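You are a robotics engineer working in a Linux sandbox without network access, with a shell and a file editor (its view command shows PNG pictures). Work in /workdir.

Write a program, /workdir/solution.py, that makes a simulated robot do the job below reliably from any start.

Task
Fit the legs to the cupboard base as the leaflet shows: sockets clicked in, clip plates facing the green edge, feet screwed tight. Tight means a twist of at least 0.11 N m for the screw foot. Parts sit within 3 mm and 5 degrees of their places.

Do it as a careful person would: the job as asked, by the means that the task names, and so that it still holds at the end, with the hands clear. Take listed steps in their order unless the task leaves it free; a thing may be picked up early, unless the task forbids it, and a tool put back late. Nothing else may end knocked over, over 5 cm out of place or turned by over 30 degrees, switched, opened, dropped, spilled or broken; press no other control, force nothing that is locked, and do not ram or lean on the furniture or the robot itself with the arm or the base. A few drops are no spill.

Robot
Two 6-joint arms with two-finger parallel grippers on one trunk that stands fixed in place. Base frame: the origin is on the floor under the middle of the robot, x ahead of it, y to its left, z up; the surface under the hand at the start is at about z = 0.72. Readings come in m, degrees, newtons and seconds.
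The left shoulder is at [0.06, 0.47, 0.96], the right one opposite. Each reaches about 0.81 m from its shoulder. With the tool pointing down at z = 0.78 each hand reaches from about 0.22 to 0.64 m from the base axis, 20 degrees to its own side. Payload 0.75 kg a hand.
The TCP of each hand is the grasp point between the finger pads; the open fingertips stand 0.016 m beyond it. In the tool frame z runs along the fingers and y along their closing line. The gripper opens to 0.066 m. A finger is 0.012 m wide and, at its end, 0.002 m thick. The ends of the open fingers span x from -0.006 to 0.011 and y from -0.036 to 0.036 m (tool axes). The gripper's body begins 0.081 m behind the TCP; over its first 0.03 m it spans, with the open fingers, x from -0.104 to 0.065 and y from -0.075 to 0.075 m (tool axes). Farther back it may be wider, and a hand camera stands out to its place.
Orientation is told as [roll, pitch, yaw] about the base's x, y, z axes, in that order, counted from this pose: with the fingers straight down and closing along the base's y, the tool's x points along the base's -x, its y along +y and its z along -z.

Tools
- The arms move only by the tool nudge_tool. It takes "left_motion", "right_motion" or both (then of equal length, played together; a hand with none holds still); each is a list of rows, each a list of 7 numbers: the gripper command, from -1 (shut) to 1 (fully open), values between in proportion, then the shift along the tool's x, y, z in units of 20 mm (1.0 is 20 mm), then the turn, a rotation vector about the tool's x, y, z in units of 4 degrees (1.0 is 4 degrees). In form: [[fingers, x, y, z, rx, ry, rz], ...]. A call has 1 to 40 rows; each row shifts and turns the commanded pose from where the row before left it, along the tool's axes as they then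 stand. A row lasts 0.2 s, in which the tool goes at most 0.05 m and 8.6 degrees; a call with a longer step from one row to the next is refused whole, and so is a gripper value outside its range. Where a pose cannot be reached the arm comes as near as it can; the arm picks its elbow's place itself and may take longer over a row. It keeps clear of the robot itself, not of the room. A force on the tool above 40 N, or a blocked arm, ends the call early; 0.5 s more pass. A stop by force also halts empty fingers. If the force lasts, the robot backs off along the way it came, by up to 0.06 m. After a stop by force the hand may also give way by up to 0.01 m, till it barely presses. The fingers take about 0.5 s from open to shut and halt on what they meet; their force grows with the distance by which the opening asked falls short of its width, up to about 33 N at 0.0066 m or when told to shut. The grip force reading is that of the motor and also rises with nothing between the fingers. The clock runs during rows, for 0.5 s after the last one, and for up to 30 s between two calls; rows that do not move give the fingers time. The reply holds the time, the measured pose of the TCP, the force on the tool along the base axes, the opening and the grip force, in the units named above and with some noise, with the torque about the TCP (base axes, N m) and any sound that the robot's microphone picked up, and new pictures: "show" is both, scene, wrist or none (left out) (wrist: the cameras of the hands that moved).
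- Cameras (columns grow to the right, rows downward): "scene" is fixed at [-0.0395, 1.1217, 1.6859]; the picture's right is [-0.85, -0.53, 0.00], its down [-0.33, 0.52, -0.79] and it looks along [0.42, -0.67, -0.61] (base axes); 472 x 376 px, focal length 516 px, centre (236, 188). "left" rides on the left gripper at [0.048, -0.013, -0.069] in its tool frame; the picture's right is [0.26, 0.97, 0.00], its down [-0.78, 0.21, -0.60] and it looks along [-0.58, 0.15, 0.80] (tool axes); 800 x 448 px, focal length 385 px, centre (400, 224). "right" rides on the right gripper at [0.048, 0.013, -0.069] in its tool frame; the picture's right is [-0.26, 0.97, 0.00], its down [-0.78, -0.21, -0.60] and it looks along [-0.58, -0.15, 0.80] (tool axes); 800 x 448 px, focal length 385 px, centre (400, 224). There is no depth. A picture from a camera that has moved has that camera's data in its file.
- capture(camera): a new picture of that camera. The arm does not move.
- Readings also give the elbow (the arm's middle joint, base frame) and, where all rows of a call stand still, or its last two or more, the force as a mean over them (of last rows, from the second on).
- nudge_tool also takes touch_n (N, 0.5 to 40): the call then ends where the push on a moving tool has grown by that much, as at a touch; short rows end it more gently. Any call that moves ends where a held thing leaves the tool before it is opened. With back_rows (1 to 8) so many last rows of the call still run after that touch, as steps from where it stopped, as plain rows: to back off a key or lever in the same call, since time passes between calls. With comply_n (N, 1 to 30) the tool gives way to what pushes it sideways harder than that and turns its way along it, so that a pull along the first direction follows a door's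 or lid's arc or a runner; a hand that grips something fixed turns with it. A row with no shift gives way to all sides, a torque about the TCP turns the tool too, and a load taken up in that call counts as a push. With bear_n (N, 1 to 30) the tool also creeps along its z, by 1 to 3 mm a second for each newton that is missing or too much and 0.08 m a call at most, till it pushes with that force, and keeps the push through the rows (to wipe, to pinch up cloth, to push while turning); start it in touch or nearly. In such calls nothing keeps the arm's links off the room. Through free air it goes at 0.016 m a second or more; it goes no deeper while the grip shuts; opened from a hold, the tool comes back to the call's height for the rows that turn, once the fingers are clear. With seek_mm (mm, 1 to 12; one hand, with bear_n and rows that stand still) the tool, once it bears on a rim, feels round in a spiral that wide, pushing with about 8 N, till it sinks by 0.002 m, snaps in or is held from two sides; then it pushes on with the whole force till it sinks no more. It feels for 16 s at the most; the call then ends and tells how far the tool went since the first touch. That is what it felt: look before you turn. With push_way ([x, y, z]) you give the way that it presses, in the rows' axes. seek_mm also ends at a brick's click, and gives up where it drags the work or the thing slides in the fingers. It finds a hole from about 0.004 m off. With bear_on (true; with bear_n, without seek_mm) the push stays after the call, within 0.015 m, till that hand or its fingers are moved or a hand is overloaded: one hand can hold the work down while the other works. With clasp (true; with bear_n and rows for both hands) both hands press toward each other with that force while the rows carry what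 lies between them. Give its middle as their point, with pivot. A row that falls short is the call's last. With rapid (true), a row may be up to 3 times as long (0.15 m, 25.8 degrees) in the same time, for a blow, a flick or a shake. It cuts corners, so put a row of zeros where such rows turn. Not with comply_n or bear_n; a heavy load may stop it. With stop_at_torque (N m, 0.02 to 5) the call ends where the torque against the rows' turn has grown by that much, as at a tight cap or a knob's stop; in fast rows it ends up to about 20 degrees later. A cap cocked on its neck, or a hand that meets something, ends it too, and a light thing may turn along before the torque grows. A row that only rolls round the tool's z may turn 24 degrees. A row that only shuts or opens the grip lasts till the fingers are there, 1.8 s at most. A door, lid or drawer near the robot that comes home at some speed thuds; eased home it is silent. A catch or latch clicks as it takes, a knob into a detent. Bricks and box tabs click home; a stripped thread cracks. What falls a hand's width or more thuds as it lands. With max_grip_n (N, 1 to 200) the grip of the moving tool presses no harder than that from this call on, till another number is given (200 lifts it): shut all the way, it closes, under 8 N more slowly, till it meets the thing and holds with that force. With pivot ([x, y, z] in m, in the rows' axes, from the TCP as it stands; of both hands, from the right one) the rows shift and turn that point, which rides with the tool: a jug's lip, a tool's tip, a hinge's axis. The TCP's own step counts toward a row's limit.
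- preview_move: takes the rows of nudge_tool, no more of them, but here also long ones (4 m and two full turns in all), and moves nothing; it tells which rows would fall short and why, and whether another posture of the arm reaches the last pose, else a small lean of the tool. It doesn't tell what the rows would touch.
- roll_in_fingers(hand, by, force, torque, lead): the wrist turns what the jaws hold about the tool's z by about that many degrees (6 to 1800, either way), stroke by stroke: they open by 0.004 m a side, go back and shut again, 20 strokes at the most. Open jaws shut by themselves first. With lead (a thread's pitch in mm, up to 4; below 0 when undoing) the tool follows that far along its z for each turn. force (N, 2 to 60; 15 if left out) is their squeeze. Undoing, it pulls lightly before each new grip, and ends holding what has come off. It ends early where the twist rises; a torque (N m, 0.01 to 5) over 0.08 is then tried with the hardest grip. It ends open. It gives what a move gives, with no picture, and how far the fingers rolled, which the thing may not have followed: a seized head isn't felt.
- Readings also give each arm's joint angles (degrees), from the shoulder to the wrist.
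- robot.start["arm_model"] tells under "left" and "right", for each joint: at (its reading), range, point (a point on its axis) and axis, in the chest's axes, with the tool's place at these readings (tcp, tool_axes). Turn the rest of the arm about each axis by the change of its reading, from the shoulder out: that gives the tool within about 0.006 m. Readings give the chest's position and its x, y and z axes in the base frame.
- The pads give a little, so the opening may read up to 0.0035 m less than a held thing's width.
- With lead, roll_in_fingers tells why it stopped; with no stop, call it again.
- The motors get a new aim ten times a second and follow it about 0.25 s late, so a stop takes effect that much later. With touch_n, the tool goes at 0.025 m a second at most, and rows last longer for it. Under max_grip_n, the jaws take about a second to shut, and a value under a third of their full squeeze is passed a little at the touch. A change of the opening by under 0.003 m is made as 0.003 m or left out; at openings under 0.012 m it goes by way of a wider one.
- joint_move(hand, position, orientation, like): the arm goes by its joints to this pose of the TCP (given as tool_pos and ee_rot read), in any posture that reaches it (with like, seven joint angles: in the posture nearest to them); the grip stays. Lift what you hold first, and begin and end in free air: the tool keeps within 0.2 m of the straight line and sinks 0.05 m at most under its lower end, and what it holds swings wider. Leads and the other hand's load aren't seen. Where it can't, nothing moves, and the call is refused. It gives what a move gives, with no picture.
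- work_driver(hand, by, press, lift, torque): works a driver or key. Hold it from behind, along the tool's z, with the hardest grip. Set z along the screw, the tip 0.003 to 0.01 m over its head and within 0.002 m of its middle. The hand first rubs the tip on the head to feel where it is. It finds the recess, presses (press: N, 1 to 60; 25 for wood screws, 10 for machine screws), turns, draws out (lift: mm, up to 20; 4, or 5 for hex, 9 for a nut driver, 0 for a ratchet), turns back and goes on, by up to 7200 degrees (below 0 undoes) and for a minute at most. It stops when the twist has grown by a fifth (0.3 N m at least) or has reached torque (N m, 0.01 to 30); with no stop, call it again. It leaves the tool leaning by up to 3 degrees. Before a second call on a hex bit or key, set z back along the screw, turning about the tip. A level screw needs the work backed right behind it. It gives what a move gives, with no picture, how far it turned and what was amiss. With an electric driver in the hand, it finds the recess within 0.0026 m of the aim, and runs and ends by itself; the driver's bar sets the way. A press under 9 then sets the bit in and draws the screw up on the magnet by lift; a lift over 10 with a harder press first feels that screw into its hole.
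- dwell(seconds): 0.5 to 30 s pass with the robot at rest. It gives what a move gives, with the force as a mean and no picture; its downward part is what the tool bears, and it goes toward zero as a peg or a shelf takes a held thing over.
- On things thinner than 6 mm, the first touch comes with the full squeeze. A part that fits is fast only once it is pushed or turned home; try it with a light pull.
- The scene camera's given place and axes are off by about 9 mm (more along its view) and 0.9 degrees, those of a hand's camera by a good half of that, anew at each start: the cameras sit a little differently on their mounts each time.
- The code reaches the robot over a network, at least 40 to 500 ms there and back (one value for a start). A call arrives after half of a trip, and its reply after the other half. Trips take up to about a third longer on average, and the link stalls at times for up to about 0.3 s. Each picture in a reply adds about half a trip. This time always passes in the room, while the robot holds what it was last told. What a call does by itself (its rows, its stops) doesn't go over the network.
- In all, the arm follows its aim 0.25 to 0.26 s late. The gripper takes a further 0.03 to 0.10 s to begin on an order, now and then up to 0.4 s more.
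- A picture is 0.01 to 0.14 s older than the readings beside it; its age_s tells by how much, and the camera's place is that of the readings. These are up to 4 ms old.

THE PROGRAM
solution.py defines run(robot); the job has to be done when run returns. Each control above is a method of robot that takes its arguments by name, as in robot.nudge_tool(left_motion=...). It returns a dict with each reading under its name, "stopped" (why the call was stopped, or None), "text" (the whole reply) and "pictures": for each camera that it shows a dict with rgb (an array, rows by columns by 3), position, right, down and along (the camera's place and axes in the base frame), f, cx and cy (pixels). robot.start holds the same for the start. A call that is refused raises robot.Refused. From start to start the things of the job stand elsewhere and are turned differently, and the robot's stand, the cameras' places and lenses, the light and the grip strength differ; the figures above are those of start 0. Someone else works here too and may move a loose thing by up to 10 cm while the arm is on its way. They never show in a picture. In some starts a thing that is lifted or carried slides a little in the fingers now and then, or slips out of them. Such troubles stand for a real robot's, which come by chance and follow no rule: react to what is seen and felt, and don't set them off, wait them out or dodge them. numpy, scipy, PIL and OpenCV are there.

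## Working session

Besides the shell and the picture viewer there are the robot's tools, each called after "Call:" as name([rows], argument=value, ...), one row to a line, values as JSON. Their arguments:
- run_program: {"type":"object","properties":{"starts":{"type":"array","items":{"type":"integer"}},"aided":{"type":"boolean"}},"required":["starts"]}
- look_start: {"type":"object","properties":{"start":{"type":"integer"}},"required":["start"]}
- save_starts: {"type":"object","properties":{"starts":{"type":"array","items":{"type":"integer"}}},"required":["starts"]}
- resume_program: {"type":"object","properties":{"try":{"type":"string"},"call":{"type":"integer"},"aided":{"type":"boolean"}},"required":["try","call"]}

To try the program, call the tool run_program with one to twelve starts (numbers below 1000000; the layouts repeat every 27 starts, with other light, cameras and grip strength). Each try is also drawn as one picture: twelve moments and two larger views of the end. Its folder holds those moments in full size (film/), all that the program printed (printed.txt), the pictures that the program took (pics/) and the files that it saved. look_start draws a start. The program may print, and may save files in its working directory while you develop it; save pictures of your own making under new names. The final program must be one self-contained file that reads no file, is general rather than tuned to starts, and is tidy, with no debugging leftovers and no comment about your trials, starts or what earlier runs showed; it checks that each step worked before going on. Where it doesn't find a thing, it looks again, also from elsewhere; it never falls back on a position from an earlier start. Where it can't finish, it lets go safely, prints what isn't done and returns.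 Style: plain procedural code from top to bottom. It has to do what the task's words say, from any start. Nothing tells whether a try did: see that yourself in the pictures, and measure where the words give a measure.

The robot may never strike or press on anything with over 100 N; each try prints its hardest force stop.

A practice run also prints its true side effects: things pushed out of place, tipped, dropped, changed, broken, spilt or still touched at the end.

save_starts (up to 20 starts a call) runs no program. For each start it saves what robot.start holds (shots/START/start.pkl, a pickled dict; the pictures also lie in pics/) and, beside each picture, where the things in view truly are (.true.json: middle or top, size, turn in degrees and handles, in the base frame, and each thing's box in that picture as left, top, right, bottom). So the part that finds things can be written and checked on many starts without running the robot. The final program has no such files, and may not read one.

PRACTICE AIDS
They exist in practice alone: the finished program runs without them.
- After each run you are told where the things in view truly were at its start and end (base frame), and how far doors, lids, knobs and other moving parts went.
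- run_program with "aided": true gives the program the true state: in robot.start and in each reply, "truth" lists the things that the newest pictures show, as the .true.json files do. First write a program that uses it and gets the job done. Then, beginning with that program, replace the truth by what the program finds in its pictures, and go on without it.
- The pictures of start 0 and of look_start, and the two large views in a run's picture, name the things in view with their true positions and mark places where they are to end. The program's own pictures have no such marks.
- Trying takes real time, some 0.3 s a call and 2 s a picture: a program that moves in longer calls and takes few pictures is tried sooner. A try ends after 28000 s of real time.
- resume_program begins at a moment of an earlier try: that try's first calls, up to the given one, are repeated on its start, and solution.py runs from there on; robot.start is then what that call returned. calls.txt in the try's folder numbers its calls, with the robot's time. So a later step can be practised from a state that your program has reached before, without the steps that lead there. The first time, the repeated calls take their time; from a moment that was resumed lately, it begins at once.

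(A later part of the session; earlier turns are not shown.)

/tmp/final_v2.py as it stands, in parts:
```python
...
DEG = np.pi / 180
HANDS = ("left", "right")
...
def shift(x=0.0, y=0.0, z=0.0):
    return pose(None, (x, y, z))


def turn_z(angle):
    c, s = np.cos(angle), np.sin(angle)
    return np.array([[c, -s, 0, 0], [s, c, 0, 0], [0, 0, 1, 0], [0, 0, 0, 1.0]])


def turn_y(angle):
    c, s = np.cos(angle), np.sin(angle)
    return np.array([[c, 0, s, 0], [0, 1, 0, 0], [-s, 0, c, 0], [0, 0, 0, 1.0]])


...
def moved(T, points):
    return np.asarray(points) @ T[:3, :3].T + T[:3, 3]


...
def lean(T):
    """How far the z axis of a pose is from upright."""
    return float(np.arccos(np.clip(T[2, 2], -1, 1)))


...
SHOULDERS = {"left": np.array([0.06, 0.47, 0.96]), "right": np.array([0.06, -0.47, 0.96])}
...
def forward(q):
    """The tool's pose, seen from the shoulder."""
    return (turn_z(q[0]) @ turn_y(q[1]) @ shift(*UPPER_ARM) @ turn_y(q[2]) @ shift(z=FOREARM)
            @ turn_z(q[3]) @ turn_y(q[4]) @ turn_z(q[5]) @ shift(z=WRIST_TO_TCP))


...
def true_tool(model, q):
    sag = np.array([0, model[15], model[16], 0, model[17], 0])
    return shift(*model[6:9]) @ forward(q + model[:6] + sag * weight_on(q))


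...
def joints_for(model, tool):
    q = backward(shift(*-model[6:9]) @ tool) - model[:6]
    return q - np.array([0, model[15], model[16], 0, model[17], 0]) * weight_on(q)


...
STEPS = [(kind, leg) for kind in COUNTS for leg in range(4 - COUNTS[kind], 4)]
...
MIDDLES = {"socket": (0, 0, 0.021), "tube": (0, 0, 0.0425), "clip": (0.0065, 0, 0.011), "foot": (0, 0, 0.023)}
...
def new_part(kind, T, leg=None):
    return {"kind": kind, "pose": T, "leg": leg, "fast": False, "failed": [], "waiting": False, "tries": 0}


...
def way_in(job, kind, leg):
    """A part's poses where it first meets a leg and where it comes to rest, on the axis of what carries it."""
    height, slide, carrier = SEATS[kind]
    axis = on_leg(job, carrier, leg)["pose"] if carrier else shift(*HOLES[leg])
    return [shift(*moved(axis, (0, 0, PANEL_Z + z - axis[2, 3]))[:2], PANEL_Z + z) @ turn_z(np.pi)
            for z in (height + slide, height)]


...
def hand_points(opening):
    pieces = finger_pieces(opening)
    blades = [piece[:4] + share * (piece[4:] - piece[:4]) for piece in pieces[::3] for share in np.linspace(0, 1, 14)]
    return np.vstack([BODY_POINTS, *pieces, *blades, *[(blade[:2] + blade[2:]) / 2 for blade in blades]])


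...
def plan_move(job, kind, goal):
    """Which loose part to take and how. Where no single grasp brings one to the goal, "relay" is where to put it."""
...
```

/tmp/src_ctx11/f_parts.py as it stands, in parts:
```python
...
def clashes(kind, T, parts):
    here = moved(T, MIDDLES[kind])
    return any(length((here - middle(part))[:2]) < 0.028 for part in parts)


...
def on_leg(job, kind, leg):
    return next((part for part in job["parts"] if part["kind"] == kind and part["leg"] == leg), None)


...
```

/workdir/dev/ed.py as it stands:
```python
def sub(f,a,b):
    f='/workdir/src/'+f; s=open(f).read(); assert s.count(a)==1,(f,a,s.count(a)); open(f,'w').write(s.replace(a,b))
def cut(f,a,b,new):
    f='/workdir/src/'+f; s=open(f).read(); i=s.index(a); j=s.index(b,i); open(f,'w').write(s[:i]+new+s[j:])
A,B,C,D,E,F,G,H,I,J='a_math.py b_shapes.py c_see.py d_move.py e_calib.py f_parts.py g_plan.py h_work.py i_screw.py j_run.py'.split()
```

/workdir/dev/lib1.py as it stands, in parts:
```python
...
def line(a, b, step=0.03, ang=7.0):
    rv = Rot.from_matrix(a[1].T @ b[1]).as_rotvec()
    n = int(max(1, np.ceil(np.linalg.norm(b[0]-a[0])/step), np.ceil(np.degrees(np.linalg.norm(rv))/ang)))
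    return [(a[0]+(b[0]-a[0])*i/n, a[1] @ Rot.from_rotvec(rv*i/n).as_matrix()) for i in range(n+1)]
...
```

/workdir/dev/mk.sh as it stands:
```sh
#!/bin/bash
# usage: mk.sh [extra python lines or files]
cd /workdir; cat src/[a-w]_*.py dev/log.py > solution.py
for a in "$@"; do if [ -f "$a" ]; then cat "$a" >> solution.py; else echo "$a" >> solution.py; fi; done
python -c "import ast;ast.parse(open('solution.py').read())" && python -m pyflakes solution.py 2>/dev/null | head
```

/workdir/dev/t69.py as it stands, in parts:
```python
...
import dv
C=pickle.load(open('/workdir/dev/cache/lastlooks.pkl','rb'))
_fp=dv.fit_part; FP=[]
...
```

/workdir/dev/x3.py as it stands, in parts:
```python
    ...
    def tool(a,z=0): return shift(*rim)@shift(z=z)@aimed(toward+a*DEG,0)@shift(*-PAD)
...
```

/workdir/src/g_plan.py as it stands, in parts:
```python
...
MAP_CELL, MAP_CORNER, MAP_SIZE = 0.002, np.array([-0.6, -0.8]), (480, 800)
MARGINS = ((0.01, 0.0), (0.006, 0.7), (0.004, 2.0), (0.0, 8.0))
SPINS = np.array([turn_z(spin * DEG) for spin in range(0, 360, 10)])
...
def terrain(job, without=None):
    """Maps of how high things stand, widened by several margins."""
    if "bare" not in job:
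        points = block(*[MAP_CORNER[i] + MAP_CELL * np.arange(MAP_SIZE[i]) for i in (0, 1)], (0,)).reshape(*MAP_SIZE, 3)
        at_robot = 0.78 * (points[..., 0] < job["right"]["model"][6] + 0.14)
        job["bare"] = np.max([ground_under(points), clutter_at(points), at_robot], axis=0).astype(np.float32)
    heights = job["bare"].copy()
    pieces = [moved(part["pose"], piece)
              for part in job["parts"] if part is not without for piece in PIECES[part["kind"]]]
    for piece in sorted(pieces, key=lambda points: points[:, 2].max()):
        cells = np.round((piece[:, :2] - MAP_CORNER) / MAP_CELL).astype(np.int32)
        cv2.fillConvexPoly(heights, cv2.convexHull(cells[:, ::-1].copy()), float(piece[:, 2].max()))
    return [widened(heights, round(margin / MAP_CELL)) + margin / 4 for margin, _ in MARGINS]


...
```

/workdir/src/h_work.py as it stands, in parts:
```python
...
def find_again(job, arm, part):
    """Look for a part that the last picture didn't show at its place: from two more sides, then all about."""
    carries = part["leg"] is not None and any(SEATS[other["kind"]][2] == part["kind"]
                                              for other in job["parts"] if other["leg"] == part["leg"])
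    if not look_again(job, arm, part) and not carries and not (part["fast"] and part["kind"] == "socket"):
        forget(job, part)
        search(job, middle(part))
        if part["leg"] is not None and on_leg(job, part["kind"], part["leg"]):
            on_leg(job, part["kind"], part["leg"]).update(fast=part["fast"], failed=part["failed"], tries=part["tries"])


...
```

```bash
cd /workdir; cat > /tmp/t92.py <<'EOF'
import pickle,re,numpy as np
exec(open('/tmp/final_v2.py').read())
np.set_printoptions(suppress=True,precision=1,linewidth=200)
hit,free=pickle.load(open('/tmp/hitfree.pkl','rb'))
hit=[(h,T) for h,T in hit if T[0,3]>.232]; print(len(hit))
LOG,_=pickle.load(open('runs/035_start233/log.pkl','rb'))
extra=[(L['hand'],shift(*SHOULDERS[L['hand']])@forward(L['q']),shift(.54,.01,0)@true_tool(L['model'],L['q'])) for L in LOG if any('body' in e for e in L['ex'])]
P=hand_points(.052)
def dist(p,X0,Z0):
    d=np.c_[p[:,0]-X0,p[:,2]-Z0]; s=np.linalg.norm(np.maximum(d,0),axis=1)+np.minimum(d.max(axis=1),0); k=s.argmin(); return s[k],k
HP=[moved(T,P) for h,T in hit]; FP=[moved(T,P) for h,T in free]
for X0,Z0 in ((.20,.78),(.18,.84),(.17,.83),(.16,.82),(.18,.82),(.17,.82),(.16,.83)):
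    d=np.array([dist(p,X0,Z0)[0] for p in HP])*1e3; f=np.sort([dist(p,X0,Z0)[0] for p in FP])*1e3
    print(X0,Z0,'hits',np.percentile(d,[0,10,50,90,100]),'free inside',(f<0).sum(),f[:4],'233 nominal',np.array([dist(moved(e[1],P),X0,Z0)[0] for e in extra])*1e3,'true',np.array([dist(moved(e[2],P),X0,Z0)[0] for e in extra])*1e3)
rows=[]
for (h,T),p in zip(hit,HP):
    d,k=dist(p,.17,.83); rows.append((d*1e3,h[0],p[k]*1e3,P[k]*1e3,T[:3,3]*1e3,T[:3,2]*10))
rows.sort(key=lambda r:r[0])
for r in rows[::3]+rows[-3:]: print('%.0f'%r[0],*r[1:])
for e in extra: p=moved(e[1],P); d,k=dist(p,.17,.83); print('233',p[k]*1e3,P[k]*1e3,e[1][:3,3]*1e3,e[2][:3,3]*1e3,e[1][:3,2]*10,e[2][:3,2]*10)
EOF
python /tmp/t92.py; ls shots | tr '\n' ' '; python - <<'EOF'
import glob,json,os
seen={}
for d in sorted(glob.glob('/workdir/shots/*')):
    s=int(os.path.basename(d))
    for f in glob.glob(d+'/pics/*scene*.true.json')+glob.glob(d+'/*scene*.true.json'):
        T=json.load(open(f)); T=T if isinstance(T,list) else T.get('things',T)
        for t in T:
            if t.get('tilt',0)>20: print(s,t['name'],t['centre'],t['yaw'],t['tilt'])
EOF
```

```text
44
0.2 0.78 hits [-15.7  -2.3  13.8  26.5  37.3] free inside 59 [-28.2 -27.7 -26.2 -21. ] 233 nominal [33.8 34.8 36. ] true [36.7 38.9 39. ]
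0.18 0.84 hits [-40.6 -32.4 -16.   -2.9   3. ] free inside 23 [-27.6 -27.4 -24.7 -17.7] 233 nominal [-26.2 -21.6 -24. ] true [-23.3 -19.6 -21. ]
0.17 0.83 hits [-30.6 -22.4  -6.    7.2  14.5] free inside 10 [-17.6 -17.4 -14.7  -7.7] 233 nominal [-16.2 -11.6 -14. ] true [-13.3  -9.6 -11. ]
0.16 0.82 hits [-20.6 -12.4   4.   19.4  28.1] free inside 3 [-7.6 -7.4 -4.7  2.3] 233 nominal [-6.2 -1.6 -4. ] true [-3.3  0.4 -1. ]
0.18 0.82 hits [-21.5 -16.5  -4.5   3.3  15.5] free inside 22 [-27.6 -23.1 -22.  -17.7] 233 nominal [-6.2 -1.6 -4. ] true [-3.3  0.4 -1. ]
0.17 0.82 hits [-20.6 -15.3  -0.7  11.1  22.8] free inside 10 [-17.6 -16.  -12.7  -7.7] 233 nominal [-6.2 -1.6 -4. ] true [-3.3  0.4 -1. ]
0.16 0.83 hits [-30.6 -21.2  -1.8  14.   23.1] free inside 3 [-7.6 -7.4 -4.7  2.3] 233 nominal [-16.2 -11.6 -14. ] true [-13.3  -9.6 -11. ]
-31 r [115.3  70.7 799.4] [-106.   36.  -78.] [247.  86. 767.] [ 3.4  2.6 -9. ]
-23 r [146.  -63.3 806.5] [-106.   24.  -78.] [241.9 -25.9 721. ] [ -0.8   0.  -10. ]
-19 r [144.2   6.9 811.3] [  67.  -36. -109.] [275.6   0.8 792. ] [ 7.3 -0.6 -6.8]
-17 r [ 153.  -163.5  811.5] [-106.   36.  -78.] [ 248.4 -166.1  714. ] [-1.9  0.  -9.8]
-12 r [ 149.8 -167.9  818. ] [-106.   36.  -78.] [ 254.4 -255.4  814. ] [ 1.9 -6.3 -7.6]
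-11 l [152.8 268.1 819.4] [-106.   36.  -78.] [255.7 233.  737. ] [ -0.1   1.  -10. ]
-10 r [157.3 -62.8 820.3] [-106.    36.   -98.7] [ 257.6 -168.4  788. ] [ 3.6 -3.2 -8.7]
-6 r [163.5  43.4 815.9] [-36.  78. -78.] [266.7  58.3 765. ] [ 2.7  1.3 -9.6]
-4 l [166.1 -23.6 824.5] [ 68.  -11.3 -60. ] [239.6 -54.7 780. ] [ 1.3 -2.5 -9.6]
-2 r [ 149.4 -208.   827.8] [-36. -78. -78.] [ 256.8 -224.3  787. ] [ 3.6 -1.1 -9.3]
-1 r [167.9 -70.9 829.5] [-24.  78. -78.] [239.9 -35.6 750. ] [-0.7  1.2 -9.9]
2 l [169.6   5.4 832.1] [-36. -78. -99.] [291.6  48.2 811. ] [ 5.7  3.2 -7.6]
4 l [174.1  -5.6 827. ] [ 68. -34. -80.] [261.4  33.5 772. ] [ 2.4  1.6 -9.6]
8 l [177.6 186.3 826.7] [ 25. -63. -63.] [245.3 165.7 767. ] [  0.5  -0.2 -10. ]
14 l [182.  118.6 837.1] [ 26.9  53.  -41.5] [247.1 105.9 808. ] [ 1.8 -0.8 -9.8]
13 l [183.  272.4 808.1] [-106.  -36.  -78.] [289.3 257.2 724. ] [-0.1  2.1 -9.8]
14 l [182.  118.6 837.1] [ 26.9  53.  -41.5] [247.1 105.9 808. ] [ 1.8 -0.8 -9.8]
14 l [176.7  -9.1 842.8] [ 18.5 -53.  -33.1] [238.1   6.2 827. ] [ 2.8  0.6 -9.6]
233 [138.3 -40.2 813.8] [-106.  -36.  -78.] [262.2 -84.8 777.9] [265.4 -79.2 777.8] [ 3.4 -0.4 -9.4] [ 3.2 -0.2 -9.5]
233 [131.7 -95.7 818.4] [-106.   36.  -78.] [259.7 -70.4 778.5] [261.7 -71.7 780.4] [ 3.1 -0.1 -9.5] [ 3.2 -0.2 -9.5]
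233 [136.2 -34.4 816. ] [-106.  -36.  -78.] [259.8 -78.9 779. ] [263.1 -73.3 778.9] [ 3.4 -0.4 -9.4] [ 3.2 -0.2 -9.5]
0 1 10 11 12 13 14 15 16 17 18 19 2 20 21 22 23 24 25 26 3 4 5 6 7 8 9 1 leg tube [0.291, 0.158, 0.736] -92.0 90
12 leg tube [0.298, -0.062, 0.736] -92.0 90
17 leg tube [0.3, -0.077, 0.736] -94.0 89
18 plinth clip [0.358, -0.09, 0.743] -91.0 30
20 leg tube [0.318, 0.221, 0.736] -96.0 90
22 plinth clip [0.366, -0.247, 0.743] -20.0 39
23 leg tube [0.302, -0.042, 0.736] 90.0 90
24 plinth clip [0.364, -0.264, 0.744] -174.0 42
25 leg tube [0.305, -0.01, 0.736] -88.0 90
26 plinth clip [0.362, -0.086, 0.743] -167.0 35
26 plinth clip [0.349, -0.221, 0.742] 37.0 29
```

```bash
cd /workdir; cat > /tmp/e2.py <<'EOF'
import sys; sys.path.insert(0,'/workdir/dev')
from ed import *
sub(G,'''        at_robot = 0.78 * (points[..., 0] < job["right"]["model"][6] + 0.14)
''','''        at_robot = STAND_Z * (points[..., 0] < job["right"]["model"][6] + STAND_FRONT)
''')
sub(G,'''MARGINS = ''','''# The room round the robot's stand that the arms keep out of: its height, and how far it reaches past the shoulders.
STAND_Z, STAND_FRONT = 0.835, 0.115
MARGINS = ''')
sub(F,'''        if part["leg"] is not None and on_leg(job, part["kind"], part["leg"]):
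            on_leg(job, part["kind"], part["leg"]).update(fast=part["fast"], failed=part["failed"], tries=part["tries"])
''','''        for other in job["parts"]:
            if (other["kind"], other["leg"]) == (part["kind"], part["leg"]) and clashes(part["kind"], part["pose"], [other]):
                other.update(fast=part["fast"], failed=part["failed"], tries=part["tries"])
''')
sub(F,'''            if (other["kind"], other["leg"]) == (part["kind"], part["leg"]) and clashes(part["kind"], part["pose"], [other]):
''','''            alike = (other["kind"], other["leg"]) == (part["kind"], part["leg"])
            if alike and clashes(part["kind"], part["pose"], [other]):
''')
EOF
python /tmp/e2.py; cat src/[a-w]_*.py > /tmp/v3.py; grep -n "def resting" -A8 src/b_shapes.py; grep -n "^STEPS\|^HOLES\|^MIDDLES" -A1 src/b_shapes.py; python - <<'EOF'
import json,glob
f=glob.glob('/workdir/shots/17/pics/*scene*.true.json')[0]; T=json.load(open(f)); print(f,type(T)); T=T if isinstance(T,list) else T['things']; print(T[2]); print(T[4])
EOF
ls dev | tr '\n' ' '; grep -l "plan_move" dev/*.py /tmp/t*.py | tr '\n' ' '; nproc
```

```text
105:def resting(kind, slant, spin=0):
106-    """A part's pose with its middle over the origin and its lowest point level with it; the angles are in degrees."""
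107-    T = turn_y(slant * DEG) @ turn_z(spin * DEG) @ shift(*np.negative(MIDDLES[kind]))
108-    return shift(z=-lowest(kind, T)) @ T
109-
110-
111-def buried(kind, T):
112-    """Whether a pose lies under the ground where no hole can take the part."""
113-    ground = ground_under(moved(T, np.vstack(PIECES[kind])))
19:HOLES = [np.array([x, y, PANEL_Z]) for x in (0.096, -0.096) for y in (-0.088, 0.088)]
20-HOLE_RIMS = [ring(0.0078, PANEL_Z, 24, hole)[::-1] for hole in HOLES]
--
29:STEPS = [(kind, leg) for kind in COUNTS for leg in range(4 - COUNTS[kind], 4)]
30-# For each kind: how high over its hole it rests when put in, how far it slides to get there, and what carries it.
--
54:MIDDLES = {"socket": (0, 0, 0.021), "tube": (0, 0, 0.0425), "clip": (0.0065, 0, 0.011), "foot": (0, 0, 0.023)}
55-
/workdir/shots/17/pics/000_scene.true.json <class 'dict'>
{'name': 'leg tube', 'centre': [0.3, -0.077, 0.736], 'size': [0.032, 0.032, 0.085], 'yaw': -94.0, 'tilt': 89, 'foot_top_z': [0.713, 0.759], 'box': [325, 200, 349, 219]}
{'name': 'plinth clip', 'centre': [0.338, 0.096, 0.733], 'size': [0.044, 0.048, 0.026], 'yaw': -131.0, 'tilt': 0, 'foot_top_z': [0.72, 0.746], 'box': [292, 225, 296, 238]}
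cache cal.pkl ds.sh dv.py e1.py e2.py e3.py e4.py e5.py ed.py exp.py geo0.py juggle.py lib0.py lib1.py log.py m2.py mk.sh mont.py ov.py ov2.py plot.py pp.sh sm.sh t1.py t10.py t11.py t12.py t13.py t14.py t2.py t20.py t21.py t22.py t23.py t24.py t25.py t26.py t27.py t28.py t29.py t3.py t30.py t31.py t32.py t4.py t40.py t41.py t42.py t43.py t44.py t45.py t46.py t47.py t5.py t50.py t51.py t52.py t53.py t54.py t55.py t56.py t57.py t58.py t59.py t6.py t60.py t61.py t62.py t63.py t64.py t65.py t66.py t67.py t68.py t69.py t7.py t70.py t71.py t72.py t73.py t74.py t75.py t76.py t77.py t78.py t79.py t8.py t80.py t9.py x1.py x2.py x3.py x4.py x5.py x6.py x7.py dev/juggle.py dev/log.py dev/t30.py dev/t60.py 2Traceback (most recent call last):
  File "/tmp/e2.py", line 9, in <module>
    sub(F,'''        if part["leg"] is not None and on_leg(job, part["kind"], part["leg"]):
    ~~~^^^^^^^^^^^^^^^^^^^^^^^^^^^^^^^^^^^^^^^^^^^^^^^^^^^^^^^^^^^^^^^^^^^^^^^^^^^^^^^^^^^^
                on_leg(job, part["kind"], part["leg"]).update(fast=part["fast"], failed=part["failed"], tries=part["tries"])
                ^^^^^^^^^^^^^^^^^^^^^^^^^^^^^^^^^^^^^^^^^^^^^^^^^^^^^^^^^^^^^^^^^^^^^^^^^^^^^^^^^^^^^^^^^^^^^^^^^^^^^^^^^^^^
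    ...<2 lines>...
                    other.update(fast=part["fast"], failed=part["failed"], tries=part["tries"])
                    ^^^^^^^^^^^^^^^^^^^^^^^^^^^^^^^^^^^^^^^^^^^^^^^^^^^^^^^^^^^^^^^^^^^^^^^^^^^
    ''')
    ^^^^
  File "/workdir/dev/ed.py", line 2, in sub
    f='/workdir/src/'+f; s=open(f).read(); assert s.count(a)==1,(f,a,s.count(a)); open(f,'w').write(s.replace(a,b))
                                                  ^^^^^^^^^^^^^
AssertionError: ('/workdir/src/f_parts.py', '        if part["leg"] is not None and on_leg(job, part["kind"], part["leg"]):\n            on_leg(job, part["kind"], part["leg"]).update(fast=part["fast"], failed=part["failed"], tries=part["tries"])\n', 0)
```

```bash
cd /workdir; cat > /tmp/e2.py <<'EOF'
import sys; sys.path.insert(0,'/workdir/dev')
from ed import *
sub(H,'''        if part["leg"] is not None and on_leg(job, part["kind"], part["leg"]):
            on_leg(job, part["kind"], part["leg"]).update(fast=part["fast"], failed=part["failed"], tries=part["tries"])
''','''        for other in job["parts"]:
            alike = (other["kind"], other["leg"]) == (part["kind"], part["leg"])
            if alike and clashes(part["kind"], part["pose"], [other]):
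                other.update(fast=part["fast"], failed=part["failed"], tries=part["tries"])
''')
EOF
python /tmp/e2.py; cat src/[a-w]_*.py > /tmp/v3.py; cat > dev/t81.py <<'EOF'
import pickle,glob,json,sys,copy,numpy as np
exec(open(sys.argv[1]).read())
np.set_printoptions(suppress=True,precision=0,linewidth=200)
KN={'leg tube':'tube','leg socket':'socket','screw foot':'foot','plinth clip':'clip'}
base=pickle.load(open('/workdir/runs/035_start233/state211.pkl','rb'))
def make(s):
    things={}
    for f in glob.glob(f'/workdir/shots/{s}/pics/*.true.json'):
        for t in json.load(open(f))['things']: things[(t['name'],*t['centre'])]=t
    yb=[t for t in things.values() if 'panel' in t['name'] or 'board' in t['name']][0]['centre'][1]
    job=copy.deepcopy(base); job['parts']=[]
    for h in HANDS: job[h]['model']=np.r_[np.zeros(6),SHOULDERS[h]-(.54,yb,0),np.zeros(9)]
    for t in things.values():
        if t['name'] in KN:
            k=KN[t['name']]; c=np.array(t['centre'])-(.54,yb,0)
            R=turn_z((t['yaw']-90)*DEG)@turn_y(90*DEG*(t['tilt']>60))
            job['parts'].append(new_part(k,shift(*c)@R@shift(*-np.array((.0065,0,.013) if k=='clip' else MIDDLES[k]))))
    return job,yb
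def stand_gap(tool,opening,yb):
    p=moved(shift(.54,yb,0)@tool,hand_points(opening)); d=np.c_[p[:,0]-.17,p[:,2]-.83]
    return (np.linalg.norm(np.maximum(d,0),axis=1)+np.minimum(d.max(axis=1),0)).min()*1e3
if __name__=='__main__':
  for s in map(int,sys.argv[2:]):
    job,yb=make(s); line=[]
    for kind,leg in STEPS:
        if kind=='foot': break
        for n in range(4):
            if kind=='socket':
                p=[p for p in job['parts'] if p['kind']==kind and p['leg'] is None]
                if not p: job['parts'].append(new_part(kind,np.eye(4))); p=job['parts'][-1:]
                p[0].update(pose=way_in(job,kind,leg)[1],leg=leg); break
            if not [p for p in job['parts'] if p['kind']==kind and p['leg'] is None]:
                job['parts'].append(new_part(kind,way_in(job,kind,leg)[1],leg)); line.append('unseen'); break
            plan=plan_move(job,kind,way_in(job,kind,leg)[1])
            if not plan: line.append(f'NONE {kind}{leg}'); job['parts'].append(new_part(kind,way_in(job,kind,leg)[1],leg)); break
            part=plan['part']; tool=part['pose']@plan['grasp']['tool']; gap=stand_gap(tool,plan['grasp']['opening'],yb)
            lying=lean(part['pose'])>1
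            line.append(f"{kind[0]}{leg}{plan['key'][0][0]}{'L'*int(lying)} c{plan['cost']:.0f}"+(f" gap{gap:.0f}" if gap<30 else '')+(f" tilt{np.arccos(-tool[2,2])/DEG:.0f} tw{joints_for(job[plan['key'][0]]['model'],tool)[5]/DEG:.0f}" if lying else '')+('' if plan['relay'] is None else f" >{moved(plan['relay'],MIDDLES[kind])[:2]*1e3}{lean(plan['relay'])/DEG:.0f}"))
            if plan['relay'] is None: part.update(pose=way_in(job,kind,leg)[1],leg=leg); break
            part.update(pose=plan['relay'],waiting=True)
    print(s,'|'.join(line),flush=True)
EOF
export OMP_NUM_THREADS=1 OPENBLAS_NUM_THREADS=1; (timeout 550 python dev/t81.py /tmp/final_v2.py 1 12 17 20 23 25 > /tmp/o2.txt 2>&1 &  timeout 550 python dev/t81.py /tmp/v3.py 1 12 17 20 23 25 > /tmp/o3.txt 2>&1; wait); cat /tmp/o2.txt; echo; cat /tmp/o3.txt
```

```text
1 t0l c5 >[-90.   0.]0|t0r c-2|t1l c2|t2l c1|t3lL c14 gap13 tilt30 tw-123 >[-90.   0.]0|t3l c-3|c2r c0|c3r c6 >[-215.    0.]0|c3l c-3
12 t0r c1|t1l c2|t2l c1|t3lL c20 gap6 tilt40 tw-102 >[-110.  290.]0|t3l c-3|c2r c1|c3l c2
17 t0l c5 >[-215.  160.]0|t0r c-2|t1l c2|t2l c2|t3lL c13 gap21 tilt30 tw-86 >[-90.   0.]0|t3l c-3|c2r c5|c3l c4
20 t0l c5 >[-90.   0.]0|t0r c-2|t1l c2|t2l c2|t3lL c12 gap10 tilt25 tw-127|c2r c0|c3l c1
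23 t0r c1|t1l c2|t2l c2|t3rL c7 tilt25 tw44|c2r c1|c3r c8
25 t0r c2|t1l c2|t2l c1|t3lL c20 gap11 tilt20 tw-90|c2r c2|c3r c6 >[-215.    0.]0|c3l c-3

1 t0l c5 >[-90.   0.]0|t0r c-2|t1l c2|t2l c1|t3lL c15 gap13 tilt30 tw-123 >[-90.   0.]0|t3l c-3|c2r c0|c3r c6 >[-215.    0.]0|c3l c-3
12 t0r c1|t1l c2|t2l c1|t3lL c11 gap16 tilt15 tw-78 >[-90.   0.]90|t3rL c-1 tilt55 tw-65|c2r c1|c3l c2
17 t0l c5 >[-215.  160.]0|t0r c-2|t1l c2|t2l c2|t3lL c13 gap21 tilt30 tw-86 >[-90.   0.]0|t3l c-3|c2r c5|c3l c4
20 t0l c5 >[-90.   0.]0|t0r c-2|t1l c2|t2l c2|t3lL c15 gap22 tilt20 tw-105|c2r c0|c3l c1
23 t0r c1|t1l c2|t2l c2|t3rL c7 tilt25 tw44|c2r c1|c3r c8
25 t0r c2|t1l c2|t2l c1|t3lL c14 gap11 tilt20 tw-90|c2r c2|c3r c6 >[-215.    0.]0|c3l c-3
```

```bash
cd /workdir; cat > dev/t82.py <<'EOF'
import sys,glob,pickle,re
argv=sys.argv; __name__='x'; exec(open('/workdir/dev/t81.py').read())
models=[]
for d in sorted(glob.glob('/workdir/runs/0[23]*')):
    fs=sorted(glob.glob(d+'/state*.pkl'),key=lambda f:int(re.findall(r'\d+',f)[-1]))
    if len(fs)>6:
        j=pickle.load(open(fs[6],'rb')); yb=min((.11,.06,.01,-.04,-.09),key=lambda y:abs(j['left']['model'][7]+j['right']['model'][7]+2*y))
        models.append((d[-12:],{h:j[h]['model']+np.r_[np.zeros(7),yb,np.zeros(10)] for h in HANDS}))
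models=models[::-1][::max(1,len(models)//7)][:7]
for s in map(int,argv[2:]):
  for name,M in models:
    job,yb=make(s); line=[]
    for h in HANDS: job[h]['model']=M[h]-np.r_[np.zeros(7),yb,np.zeros(10)]
    for kind,leg in STEPS[:7]:
        p=[p for p in job['parts'] if p['kind']==kind and p['leg'] is None and lean(p['pose'])<1]
        if not p: job['parts'].append(new_part(kind,np.eye(4))); p=job['parts'][-1:]
        p[0].update(pose=way_in(job,kind,leg)[1],leg=leg)
    kind,leg='tube',3
    for n in range(4):
        plan=plan_move(job,kind,way_in(job,kind,leg)[1])
        if not plan: line.append('NONE'); break
        part=plan['part']; tool=part['pose']@plan['grasp']['tool']; gap=stand_gap(tool,plan['grasp']['opening'],yb); lying=lean(part['pose'])>1
        line.append(f"{plan['key'][0][0]}{'L'*int(lying)} c{plan['cost']:.0f}"+(f" gap{gap:.0f}" if gap<30 else '')+(f" tilt{np.arccos(-tool[2,2])/DEG:.0f} tw{joints_for(job[plan['key'][0]]['model'],tool)[5]/DEG:.0f}" if lying else '')+('' if plan['relay'] is None else f" >{moved(plan['relay'],MIDDLES[kind])[:2]*1e3}{lean(plan['relay'])/DEG:.0f}"))
        if plan['relay'] is None: break
        part.update(pose=plan['relay'],waiting=True)
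    print(s,name,'|'.join(line),flush=True)
EOF
export OMP_NUM_THREADS=1 OPENBLAS_NUM_THREADS=1; (timeout 570 python dev/t82.py /tmp/final_v2.py 17 12 25 1 20 > /tmp/o2.txt 2>&1 &  timeout 570 python dev/t82.py /tmp/v3.py 17 12 25 1 20 > /tmp/o3.txt 2>&1; wait); paste <(cut -c1-85 /tmp/o2.txt | awk '{printf "%-86s\n",$0}') <(cut -d' ' -f3- /tmp/o3.txt)
```

```text
17 035_start233 lL c13 gap21 tilt30 tw-87 >[-90.   0.]0|l c-3                         	lL c13 gap21 tilt30 tw-87 >[-90.   0.]0|l c-3
17 028_start131 lL c13 gap6 tilt20 tw-77                                              	lL c12 gap6 tilt20 tw-77
17 028_start121 lL c13 gap21 tilt30 tw-87 >[-90.   0.]0|l c-3                         	lL c13 gap21 tilt30 tw-87 >[-90.   0.]0|l c-3
17 /022_start52 lL c13 gap21 tilt30 tw-87 >[-90.   0.]0|l c-3                         	lL c14 gap21 tilt30 tw-87 >[-90.   0.]0|l c-3
17 /022_start47 lL c13 gap21 tilt30 tw-84 >[-90.   0.]0|l c-3                         	lL c13 gap21 tilt30 tw-84 >[-90.   0.]0|l c-3
17 /022_start44 lL c13 gap21 tilt30 tw-87 >[-90.   0.]0|l c-3                         	lL c13 gap21 tilt30 tw-87 >[-90.   0.]0|l c-3
17 /022_start38 lL c13 gap7 tilt40 tw-101 >[-110.  290.]0|l c-3                       	lL c14 gap6 tilt20 tw-84
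12 035_start233 lL c22 gap-32 tilt20 tw94 >[-110.  290.]0|l c-3                       	lL c11 gap16 tilt15 tw-79 >[-90.   0.]90|rL c-1 tilt55 tw-63
12 028_start131 lL c13 gap5 tilt20 tw-81                                              	lL c12 gap5 tilt20 tw-81
12 028_start121 lL c22 gap-32 tilt20 tw94 >[-110.  290.]0|l c-3                       	lL c12 gap26 tilt10 tw-74 >[-90.   0.]90|rL c-1 tilt55 tw-64
12 /022_start52 lL c22 gap-32 tilt20 tw94 >[-215.  300.]0|l c-3                       	lL c12 gap26 tilt10 tw-74 >[-90.   0.]90|rL c-0 tilt55 tw-65
12 /022_start47 lL c22 gap-32 tilt20 tw97 >[-215.  300.]0|l c-3                       	lL c11 gap16 tilt15 tw-76 >[-90.   0.]90|rL c-1 tilt55 tw-63
12 /022_start44 lL c22 gap-32 tilt20 tw94 >[-215.  300.]0|l c-3                       	lL c12 gap26 tilt10 tw-74 >[-90.   0.]90|rL c-1 tilt55 tw-64
12 /022_start38 lL c14 gap6 tilt40 tw-105 >[-110.  290.]0|l c-3                       	lL c20 gap5 tilt20 tw-87
25 035_start233 lL c14 gap13 tilt40 tw-112 >[-110.  290.]0|l c-3                      	lL c20 gap11 tilt20 tw-91
25 028_start131 lL c8 gap3 tilt25 tw-93                                               	lL c7 gap3 tilt25 tw-93
25 028_start121 lL c15 gap27 tilt30 tw-98 >[-90.   0.]0|l c-3                         	lL c20 gap11 tilt20 tw-90
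25 /022_start52 lL c15 gap27 tilt30 tw-99 >[-90.   0.]0|l c-3                         	lL c15 gap27 tilt30 tw-99 >[-90.   0.]0|l c-3
25 /022_start47 lL c14 gap13 tilt40 tw-109 >[-110.  290.]0|l c-3                      	lL c20 gap11 tilt20 tw-88
25 /022_start44 lL c14 gap13 tilt40 tw-112 >[-110.  290.]0|l c-3                      	lL c20 gap11 tilt20 tw-90
25 /022_start38 lL c14 gap11 tilt20 tw-93                                             	lL c12 gap11 tilt20 tw-93
1 035_start233 lL c15 gap13 tilt30 tw-124 >[-90.   0.]0|l c-3                         	lL c16 gap13 tilt30 tw-124 >[-90.   0.]0|l c-3
1 028_start131 lL c14 gap13 tilt30 tw-120 >[-90.   0.]0|l c-3                         	lL c15 gap1 tilt20 tw-100
1 028_start121 lL c15 gap13 tilt30 tw-124 >[-90.   0.]0|l c-3                         	lL c21 gap17 tilt20 tw-99 >[-90.   0.]0|l c-3
1 /022_start52 lL c18 gap12 tilt30 tw-123 >[-90.   0.]0|l c-3                         	lL c25 gap17 tilt20 tw-98 >[-90.   0.]0|l c-3
1 /022_start47 lL c15 gap13 tilt30 tw-121 >[-90.   0.]0|l c-3                         	lL c16 gap13 tilt30 tw-121 >[-90.   0.]0|l c-3
1 /022_start44 lL c15 gap13 tilt30 tw-124 >[-90.   0.]0|l c-3                         	lL c22 gap17 tilt20 tw-100 >[-90.   0.]0|l c-3
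1 /022_start38 lL c14 gap13 tilt30 tw-127 >[-90.   0.]0|l c-3                         	lL c14 gap13 tilt30 tw-127 >[-90.   0.]0|l c-3
20 035_start233 lL c16 gap22 tilt20 tw-107                                            	lL c16 gap22 tilt20 tw-107
20 028_start131 lL c8 gap1 tilt30 tw-142                                              	lL c10 gap10 tilt25 tw-125
20 028_start121 lL c16 gap22 tilt20 tw-106                                            	lL c16 gap22 tilt20 tw-106
20 /022_start52 lL c23 gap22 tilt20 tw-106                                            	lL c16 gap22 tilt20 tw-106
20 /022_start47 lL c16 gap22 tilt20 tw-103                                            	lL c15 gap22 tilt20 tw-103
20 /022_start44 lL c16 gap22 tilt20 tw-107                                            	lL c16 gap22 tilt20 tw-107
20 /022_start38 lL c11 gap10 tilt25 tw-132                                            	lL c11 gap10 tilt25 tw-132
```

```bash
cd /workdir; dev/mk.sh "DEV['until']=('clip',2)" "_bring=bring
def bring(job,kind,leg):
    DEV['n']=DEV.get('n',0)+1
    if DEV['n']>18: raise Skip()
    return _bring(job,kind,leg)"
```

```text
(no output)
```

Call:
run_program(starts=[233,39,79,55,74,71], aided=true)

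```text
start 233: the program ran to its end; ended at 571 s after 237 calls; force stops 0; side effects: none; picture: runs/037_start233/film.png
truly, at the start (base frame, m): leg tube middle [0.453, 0.201, 0.78], turned -100.0 degrees; leg tube middle [0.474, 0.319, 0.78], turned -63.0 degrees; leg tube middle [0.3, -0.077, 0.736], turned -94.0 degrees; leg tube middle [0.342, 0.307, 0.762], turned -163.0 degrees; plinth clip middle [0.338, 0.096, 0.733], turned -131.0 degrees; plinth clip middle [0.334, -0.175, 0.733], turned -165.0 degrees; leg socket middle [0.65, 0.215, 0.761], turned -90.0 degrees; leg socket middle [0.65, 0.3, 0.761], turned -90.0 degrees; leg socket middle [0.565, 0.215, 0.761], turned -90.0 degrees; leg socket middle [0.565, 0.3, 0.761], turned -90.0 degrees; screw foot middle [0.65, -0.195, 0.763], turned -90.0 degrees; screw foot middle [0.65, -0.28, 0.763], turned -90.0 degrees; screw foot middle [0.565, -0.195, 0.763], turned -90.0 degrees; screw foot middle [0.565, -0.28, 0.763], turned -90.0 degrees; cupboard base panel middle [0.54, 0.01, 0.747], turned -90.0 degrees; leg kit board middle [0.54, 0.01, 0.742], turned -90.0 degrees
truly, at the end (base frame, m): leg tube middle [0.636, -0.078, 0.803], turned -158.0 degrees; leg tube middle [0.636, 0.098, 0.804], turned 5.0 degrees; leg tube middle [0.445, 0.098, 0.804], turned 68.0 degrees; leg tube middle [0.444, -0.078, 0.804], turned -98.0 degrees; plinth clip middle [0.338, 0.096, 0.733], turned -131.0 degrees; plinth clip middle [0.334, -0.175, 0.733], turned -165.0 degrees; leg socket middle [0.636, 0.098, 0.768], turned -91.0 degrees; leg socket middle [0.444, -0.078, 0.767], turned -135.0 degrees; leg socket middle [0.636, -0.078, 0.767], turned -131.0 degrees; leg socket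 middle [0.445, 0.098, 0.767], turned -116.0 degrees; screw foot middle [0.65, -0.195, 0.763], turned -90.0 degrees; screw foot middle [0.65, -0.28, 0.763], turned -90.0 degrees; screw foot middle [0.565, -0.195, 0.763], turned -90.0 degrees; screw foot middle [0.565, -0.28, 0.763], turned -90.0 degrees
Not done: clip on the front right leg, clip on the front left leg, foot on the back right leg, foot on the back left leg, foot on the front right leg, foot on the front left leg

start 39: the program ran to its end; ended at 435 s after 199 calls; force stops 0; side effects: none; picture: runs/037_start39/film.png
truly, at the start (base frame, m): leg tube middle [0.338, 0.176, 0.762], turned -91.0 degrees; leg tube middle [0.5, 0.321, 0.78], turned 180.0 degrees; leg tube middle [0.298, -0.062, 0.736], turned -92.0 degrees; leg tube middle [0.417, 0.3, 0.78], turned -90.0 degrees; plinth clip middle [0.343, 0.07, 0.733], turned -84.0 degrees; plinth clip middle [0.404, -0.223, 0.751], turned 129.0 degrees; leg socket middle [0.65, 0.215, 0.761], turned -90.0 degrees; leg socket middle [0.65, 0.3, 0.761], turned -90.0 degrees; leg socket middle [0.565, 0.215, 0.761], turned -90.0 degrees; leg socket middle [0.565, 0.3, 0.761], turned -90.0 degrees; screw foot middle [0.65, -0.195, 0.763], turned -90.0 degrees; screw foot middle [0.65, -0.28, 0.763], turned -90.0 degrees; screw foot middle [0.565, -0.195, 0.763], turned -90.0 degrees; screw foot middle [0.565, -0.28, 0.763], turned -90.0 degrees; cupboard base panel middle [0.54, 0.01, 0.747], turned -90.0 degrees; leg kit board middle [0.54, 0.01, 0.742], turned -90.0 degrees
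truly, at the end (base frame, m): leg tube middle [0.634, -0.079, 0.805], turned -123.0 degrees; leg tube middle [0.635, 0.098, 0.804], turned -143.0 degrees; leg tube middle [0.444, 0.098, 0.804], turned 18.0 degrees; leg tube middle [0.444, -0.078, 0.803], turned -65.0 degrees; plinth clip middle [0.343, 0.07, 0.733], turned -84.0 degrees; plinth clip middle [0.404, -0.223, 0.751], turned 129.0 degrees; leg socket middle [0.636, 0.098, 0.768], turned -111.0 degrees; leg socket middle [0.444, -0.078, 0.767], turned -142.0 degrees; leg socket middle [0.444, 0.098, 0.767], turned -104.0 degrees; leg socket middle [0.635, -0.079, 0.768], turned -147.0 degrees; screw foot middle [0.65, -0.195, 0.763], turned -90.0 degrees; screw foot middle [0.65, -0.28, 0.763], turned -90.0 degrees; screw foot middle [0.565, -0.195, 0.763], turned -90.0 degrees; screw foot middle [0.565, -0.28, 0.763], turned -90.0 degrees
Not done: clip on the front right leg, clip on the front left leg, foot on the back right leg, foot on the back left leg, foot on the front right leg, foot on the front left leg

start 79: the program ran to its end; ended at 461 s after 210 calls; force stops 0; side effects: none; picture: runs/037_start79/film.png
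truly, at the start (base frame, m): leg tube middle [0.345, -0.065, 0.762], turned 20.0 degrees; leg tube middle [0.472, 0.359, 0.78], turned -91.0 degrees; leg tube middle [0.305, -0.01, 0.736], turned -88.0 degrees; leg tube middle [0.417, 0.3, 0.78], turned -90.0 degrees; plinth clip middle [0.466, -0.164, 0.751], turned 169.0 degrees; plinth clip middle [0.347, -0.17, 0.733], turned -116.0 degrees; leg socket middle [0.65, 0.215, 0.761], turned -90.0 degrees; leg socket middle [0.65, 0.3, 0.761], turned -90.0 degrees; leg socket middle [0.565, 0.215, 0.761], turned -90.0 degrees; leg socket middle [0.565, 0.3, 0.761], turned -90.0 degrees; screw foot middle [0.65, -0.195, 0.763], turned -90.0 degrees; screw foot middle [0.65, -0.28, 0.763], turned -90.0 degrees; screw foot middle [0.565, -0.195, 0.763], turned -90.0 degrees; screw foot middle [0.565, -0.28, 0.763], turned -90.0 degrees; cupboard base panel middle [0.54, 0.01, 0.747], turned -90.0 degrees; leg kit board middle [0.54, 0.01, 0.742], turned -90.0 degrees
truly, at the end (base frame, m): leg tube middle [0.636, -0.078, 0.804], turned -73.0 degrees; leg tube middle [0.635, 0.099, 0.804], turned -20.0 degrees; leg tube middle [0.444, 0.097, 0.804], turned 123.0 degrees; leg tube middle [0.445, -0.078, 0.804], turned -79.0 degrees; plinth clip middle [0.466, -0.164, 0.751], turned 169.0 degrees; plinth clip middle [0.347, -0.17, 0.733], turned -116.0 degrees; leg socket middle [0.636, 0.098, 0.768], turned -119.0 degrees; leg socket middle [0.444, -0.078, 0.768], turned -125.0 degrees; leg socket middle [0.636, -0.078, 0.767], turned -125.0 degrees; leg socket middle [0.444, 0.098, 0.767], turned -124.0 degrees; screw foot middle [0.65, -0.195, 0.763], turned -90.0 degrees; screw foot middle [0.65, -0.28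, 0.763], turned -90.0 degrees; screw foot middle [0.565, -0.195, 0.763], turned -90.0 degrees; screw foot middle [0.565, -0.28, 0.763], turned -90.0 degrees
Not done: clip on the front right leg, clip on the front left leg, foot on the back right leg, foot on the back left leg, foot on the front right leg, foot on the front left leg

start 55: the program ran to its end; ended at 526 s after 245 calls; force stops 0; side effects: none; picture: runs/037_start55/film.png
truly, at the start (base frame, m): leg tube middle [0.441, 0.174, 0.78], turned 88.0 degrees; leg tube middle [0.472, 0.342, 0.78], turned -153.0 degrees; leg tube middle [0.291, 0.158, 0.736], turned -92.0 degrees; leg tube middle [0.417, 0.3, 0.78], turned -90.0 degrees; plinth clip middle [0.457, -0.174, 0.751], turned -105.0 degrees; plinth clip middle [0.47, -0.263, 0.751], turned 17.0 degrees; leg socket middle [0.65, 0.215, 0.761], turned -90.0 degrees; leg socket middle [0.65, 0.3, 0.761], turned -90.0 degrees; leg socket middle [0.565, 0.215, 0.761], turned -90.0 degrees; leg socket middle [0.565, 0.3, 0.761], turned -90.0 degrees; screw foot middle [0.65, -0.195, 0.763], turned -90.0 degrees; screw foot middle [0.65, -0.28, 0.763], turned -90.0 degrees; screw foot middle [0.565, -0.195, 0.763], turned -90.0 degrees; screw foot middle [0.565, -0.28, 0.763], turned -90.0 degrees; cupboard base panel middle [0.54, 0.01, 0.747], turned -90.0 degrees; leg kit board middle [0.54, 0.01, 0.742], turned -90.0 degrees
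truly, at the end (base frame, m): leg tube middle [0.636, -0.079, 0.804], turned 63.0 degrees; leg tube middle [0.635, 0.098, 0.804], turned -85.0 degrees; leg tube middle [0.444, 0.098, 0.803], turned 171.0 degrees; leg tube middle [0.443, -0.077, 0.804], turned -64.0 degrees; plinth clip middle [0.457, -0.174, 0.751], turned -105.0 degrees; plinth clip middle [0.47, -0.263, 0.751], turned 17.0 degrees; leg socket middle [0.636, 0.097, 0.768], turned -88.0 degrees; leg socket middle [0.444, 0.098, 0.767], turned -113.0 degrees; leg socket middle [0.635, -0.079, 0.767], turned -137.0 degrees; screw foot middle [0.65, -0.195, 0.763], turned -90.0 degrees; screw foot middle [0.65, -0.28, 0.763], turned -90.0 degrees; screw foot middle [0.565, -0.195, 0.763], turned -90.0 degrees; screw foot middle [0.565, -0.28, 0.763], turned -90.0 degrees
Not done: clip on the front right leg, clip on the front left leg, foot on the back right leg, foot on the back left leg, foot on the front right leg, foot on the front left leg

start 74: the program ran to its end; ended at 484 s after 210 calls; force stops 0; side effects: none; picture: runs/037_start74/film.png
truly, at the start (base frame, m): leg tube middle [0.427, 0.291, 0.78], turned -161.0 degrees; leg tube middle [0.348, 0.304, 0.762], turned -130.0 degrees; leg tube middle [0.318, 0.221, 0.736], turned -96.0 degrees; leg tube middle [0.49, 0.353, 0.78], turned 26.0 degrees; plinth clip middle [0.342, 0.025, 0.733], turned -83.0 degrees; plinth clip middle [0.469, -0.208, 0.751], turned -123.0 degrees; leg socket middle [0.65, 0.215, 0.761], turned -90.0 degrees; leg socket middle [0.65, 0.3, 0.761], turned -90.0 degrees; leg socket middle [0.565, 0.215, 0.761], turned -90.0 degrees; leg socket middle [0.565, 0.3, 0.761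], turned -90.0 degrees; screw foot middle [0.65, -0.195, 0.763], turned -90.0 degrees; screw foot middle [0.65, -0.28, 0.763], turned -90.0 degrees; screw foot middle [0.565, -0.195, 0.763], turned -90.0 degrees; screw foot middle [0.565, -0.28, 0.763], turned -90.0 degrees; cupboard base panel middle [0.54, 0.01, 0.747], turned -90.0 degrees; leg kit board middle [0.54, 0.01, 0.742], turned -90.0 degrees
truly, at the end (base frame, m): leg tube middle [0.635, 0.097, 0.804], turned 109.0 degrees; leg tube middle [0.443, -0.079, 0.805], turned 122.0 degrees; leg tube middle [0.443, 0.098, 0.804], turned 119.0 degrees; leg tube middle [0.635, -0.079, 0.804], turned -41.0 degrees; plinth clip middle [0.342, 0.025, 0.733], turned -83.0 degrees; plinth clip middle [0.469, -0.208, 0.751], turned -123.0 degrees; leg socket middle [0.636, 0.097, 0.768], turned -108.0 degrees; leg socket middle [0.444, -0.078, 0.768], turned -124.0 degrees; leg socket middle [0.635, -0.079, 0.768], turned -132.0 degrees; leg socket middle [0.444, 0.098, 0.768], turned -117.0 degrees; screw foot middle [0.65, -0.195, 0.763], turned -90.0 degrees; screw foot middle [0.65, -0.28, 0.763], turned -90.0 degrees; screw foot middle [0.565, -0.195, 0.763], turned -90.0 degrees; screw foot middle [0.565, -0.28, 0.763], turned -90.0 degrees
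Not done: clip on the front right leg, clip on the front left leg, foot on the back right leg, foot on the back left leg, foot on the front right leg, foot on the front left leg

start 71: the program ran to its end; ended at 542 s after 239 calls; force stops 0; side effects: none; picture: runs/037_start71/film.png
truly, at the start (base frame, m): leg tube middle [0.453, 0.201, 0.78], turned -100.0 degrees; leg tube middle [0.474, 0.319, 0.78], turned -63.0 degrees; leg tube middle [0.3, -0.077, 0.736], turned -94.0 degrees; leg tube middle [0.342, 0.307, 0.762], turned -163.0 degrees; plinth clip middle [0.338, 0.096, 0.733], turned -131.0 degrees; plinth clip middle [0.334, -0.175, 0.733], turned -165.0 degrees; leg socket middle [0.65, 0.215, 0.761], turned -90.0 degrees; leg socket middle [0.65, 0.3, 0.761], turned -90.0 degrees; leg socket middle [0.565, 0.215, 0.761], turned -90.0 degrees; leg socket middle [0.565, 0.3, 0.761], turned -90.0 degrees; screw foot middle [0.65, -0.195, 0.763], turned -90.0 degrees; screw foot middle [0.65, -0.28, 0.763], turned -90.0 degrees; screw foot middle [0.565, -0.195, 0.763], turned -90.0 degrees; screw foot middle [0.565, -0.28, 0.763], turned -90.0 degrees; cupboard base panel middle [0.54, 0.01, 0.747], turned -90.0 degrees; leg kit board middle [0.54, 0.01, 0.742], turned -90.0 degrees
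truly, at the end (base frame, m): leg tube middle [0.636, 0.099, 0.804], turned -45.0 degrees; leg tube middle [0.444, -0.078, 0.804], turned -55.0 degrees; leg tube middle [0.443, 0.098, 0.803], turned 78.0 degrees; leg tube middle [0.636, -0.078, 0.803], turned 138.0 degrees; plinth clip middle [0.338, 0.096, 0.733], turned -131.0 degrees; plinth clip middle [0.334, -0.175, 0.733], turned -165.0 degrees; leg socket middle [0.444, -0.078, 0.768], turned -135.0 degrees; leg socket middle [0.444, 0.098, 0.767], turned -96.0 degrees; leg socket middle [0.636, -0.078, 0.767], turned -137.0 degrees; screw foot middle [0.65, -0.195, 0.763], turned -90.0 degrees; screw foot middle [0.65, -0.28, 0.763], turned -90.0 degrees; screw foot middle [0.565, -0.195, 0.763], turned -90.0 degrees; screw foot middle [0.565, -0.28, 0.763], turned -90.0 degrees
Not done: clip on the front right leg, clip on the front left leg, foot on the back right leg, foot on the back left leg, foot on the front right leg, foot on the front left leg
```

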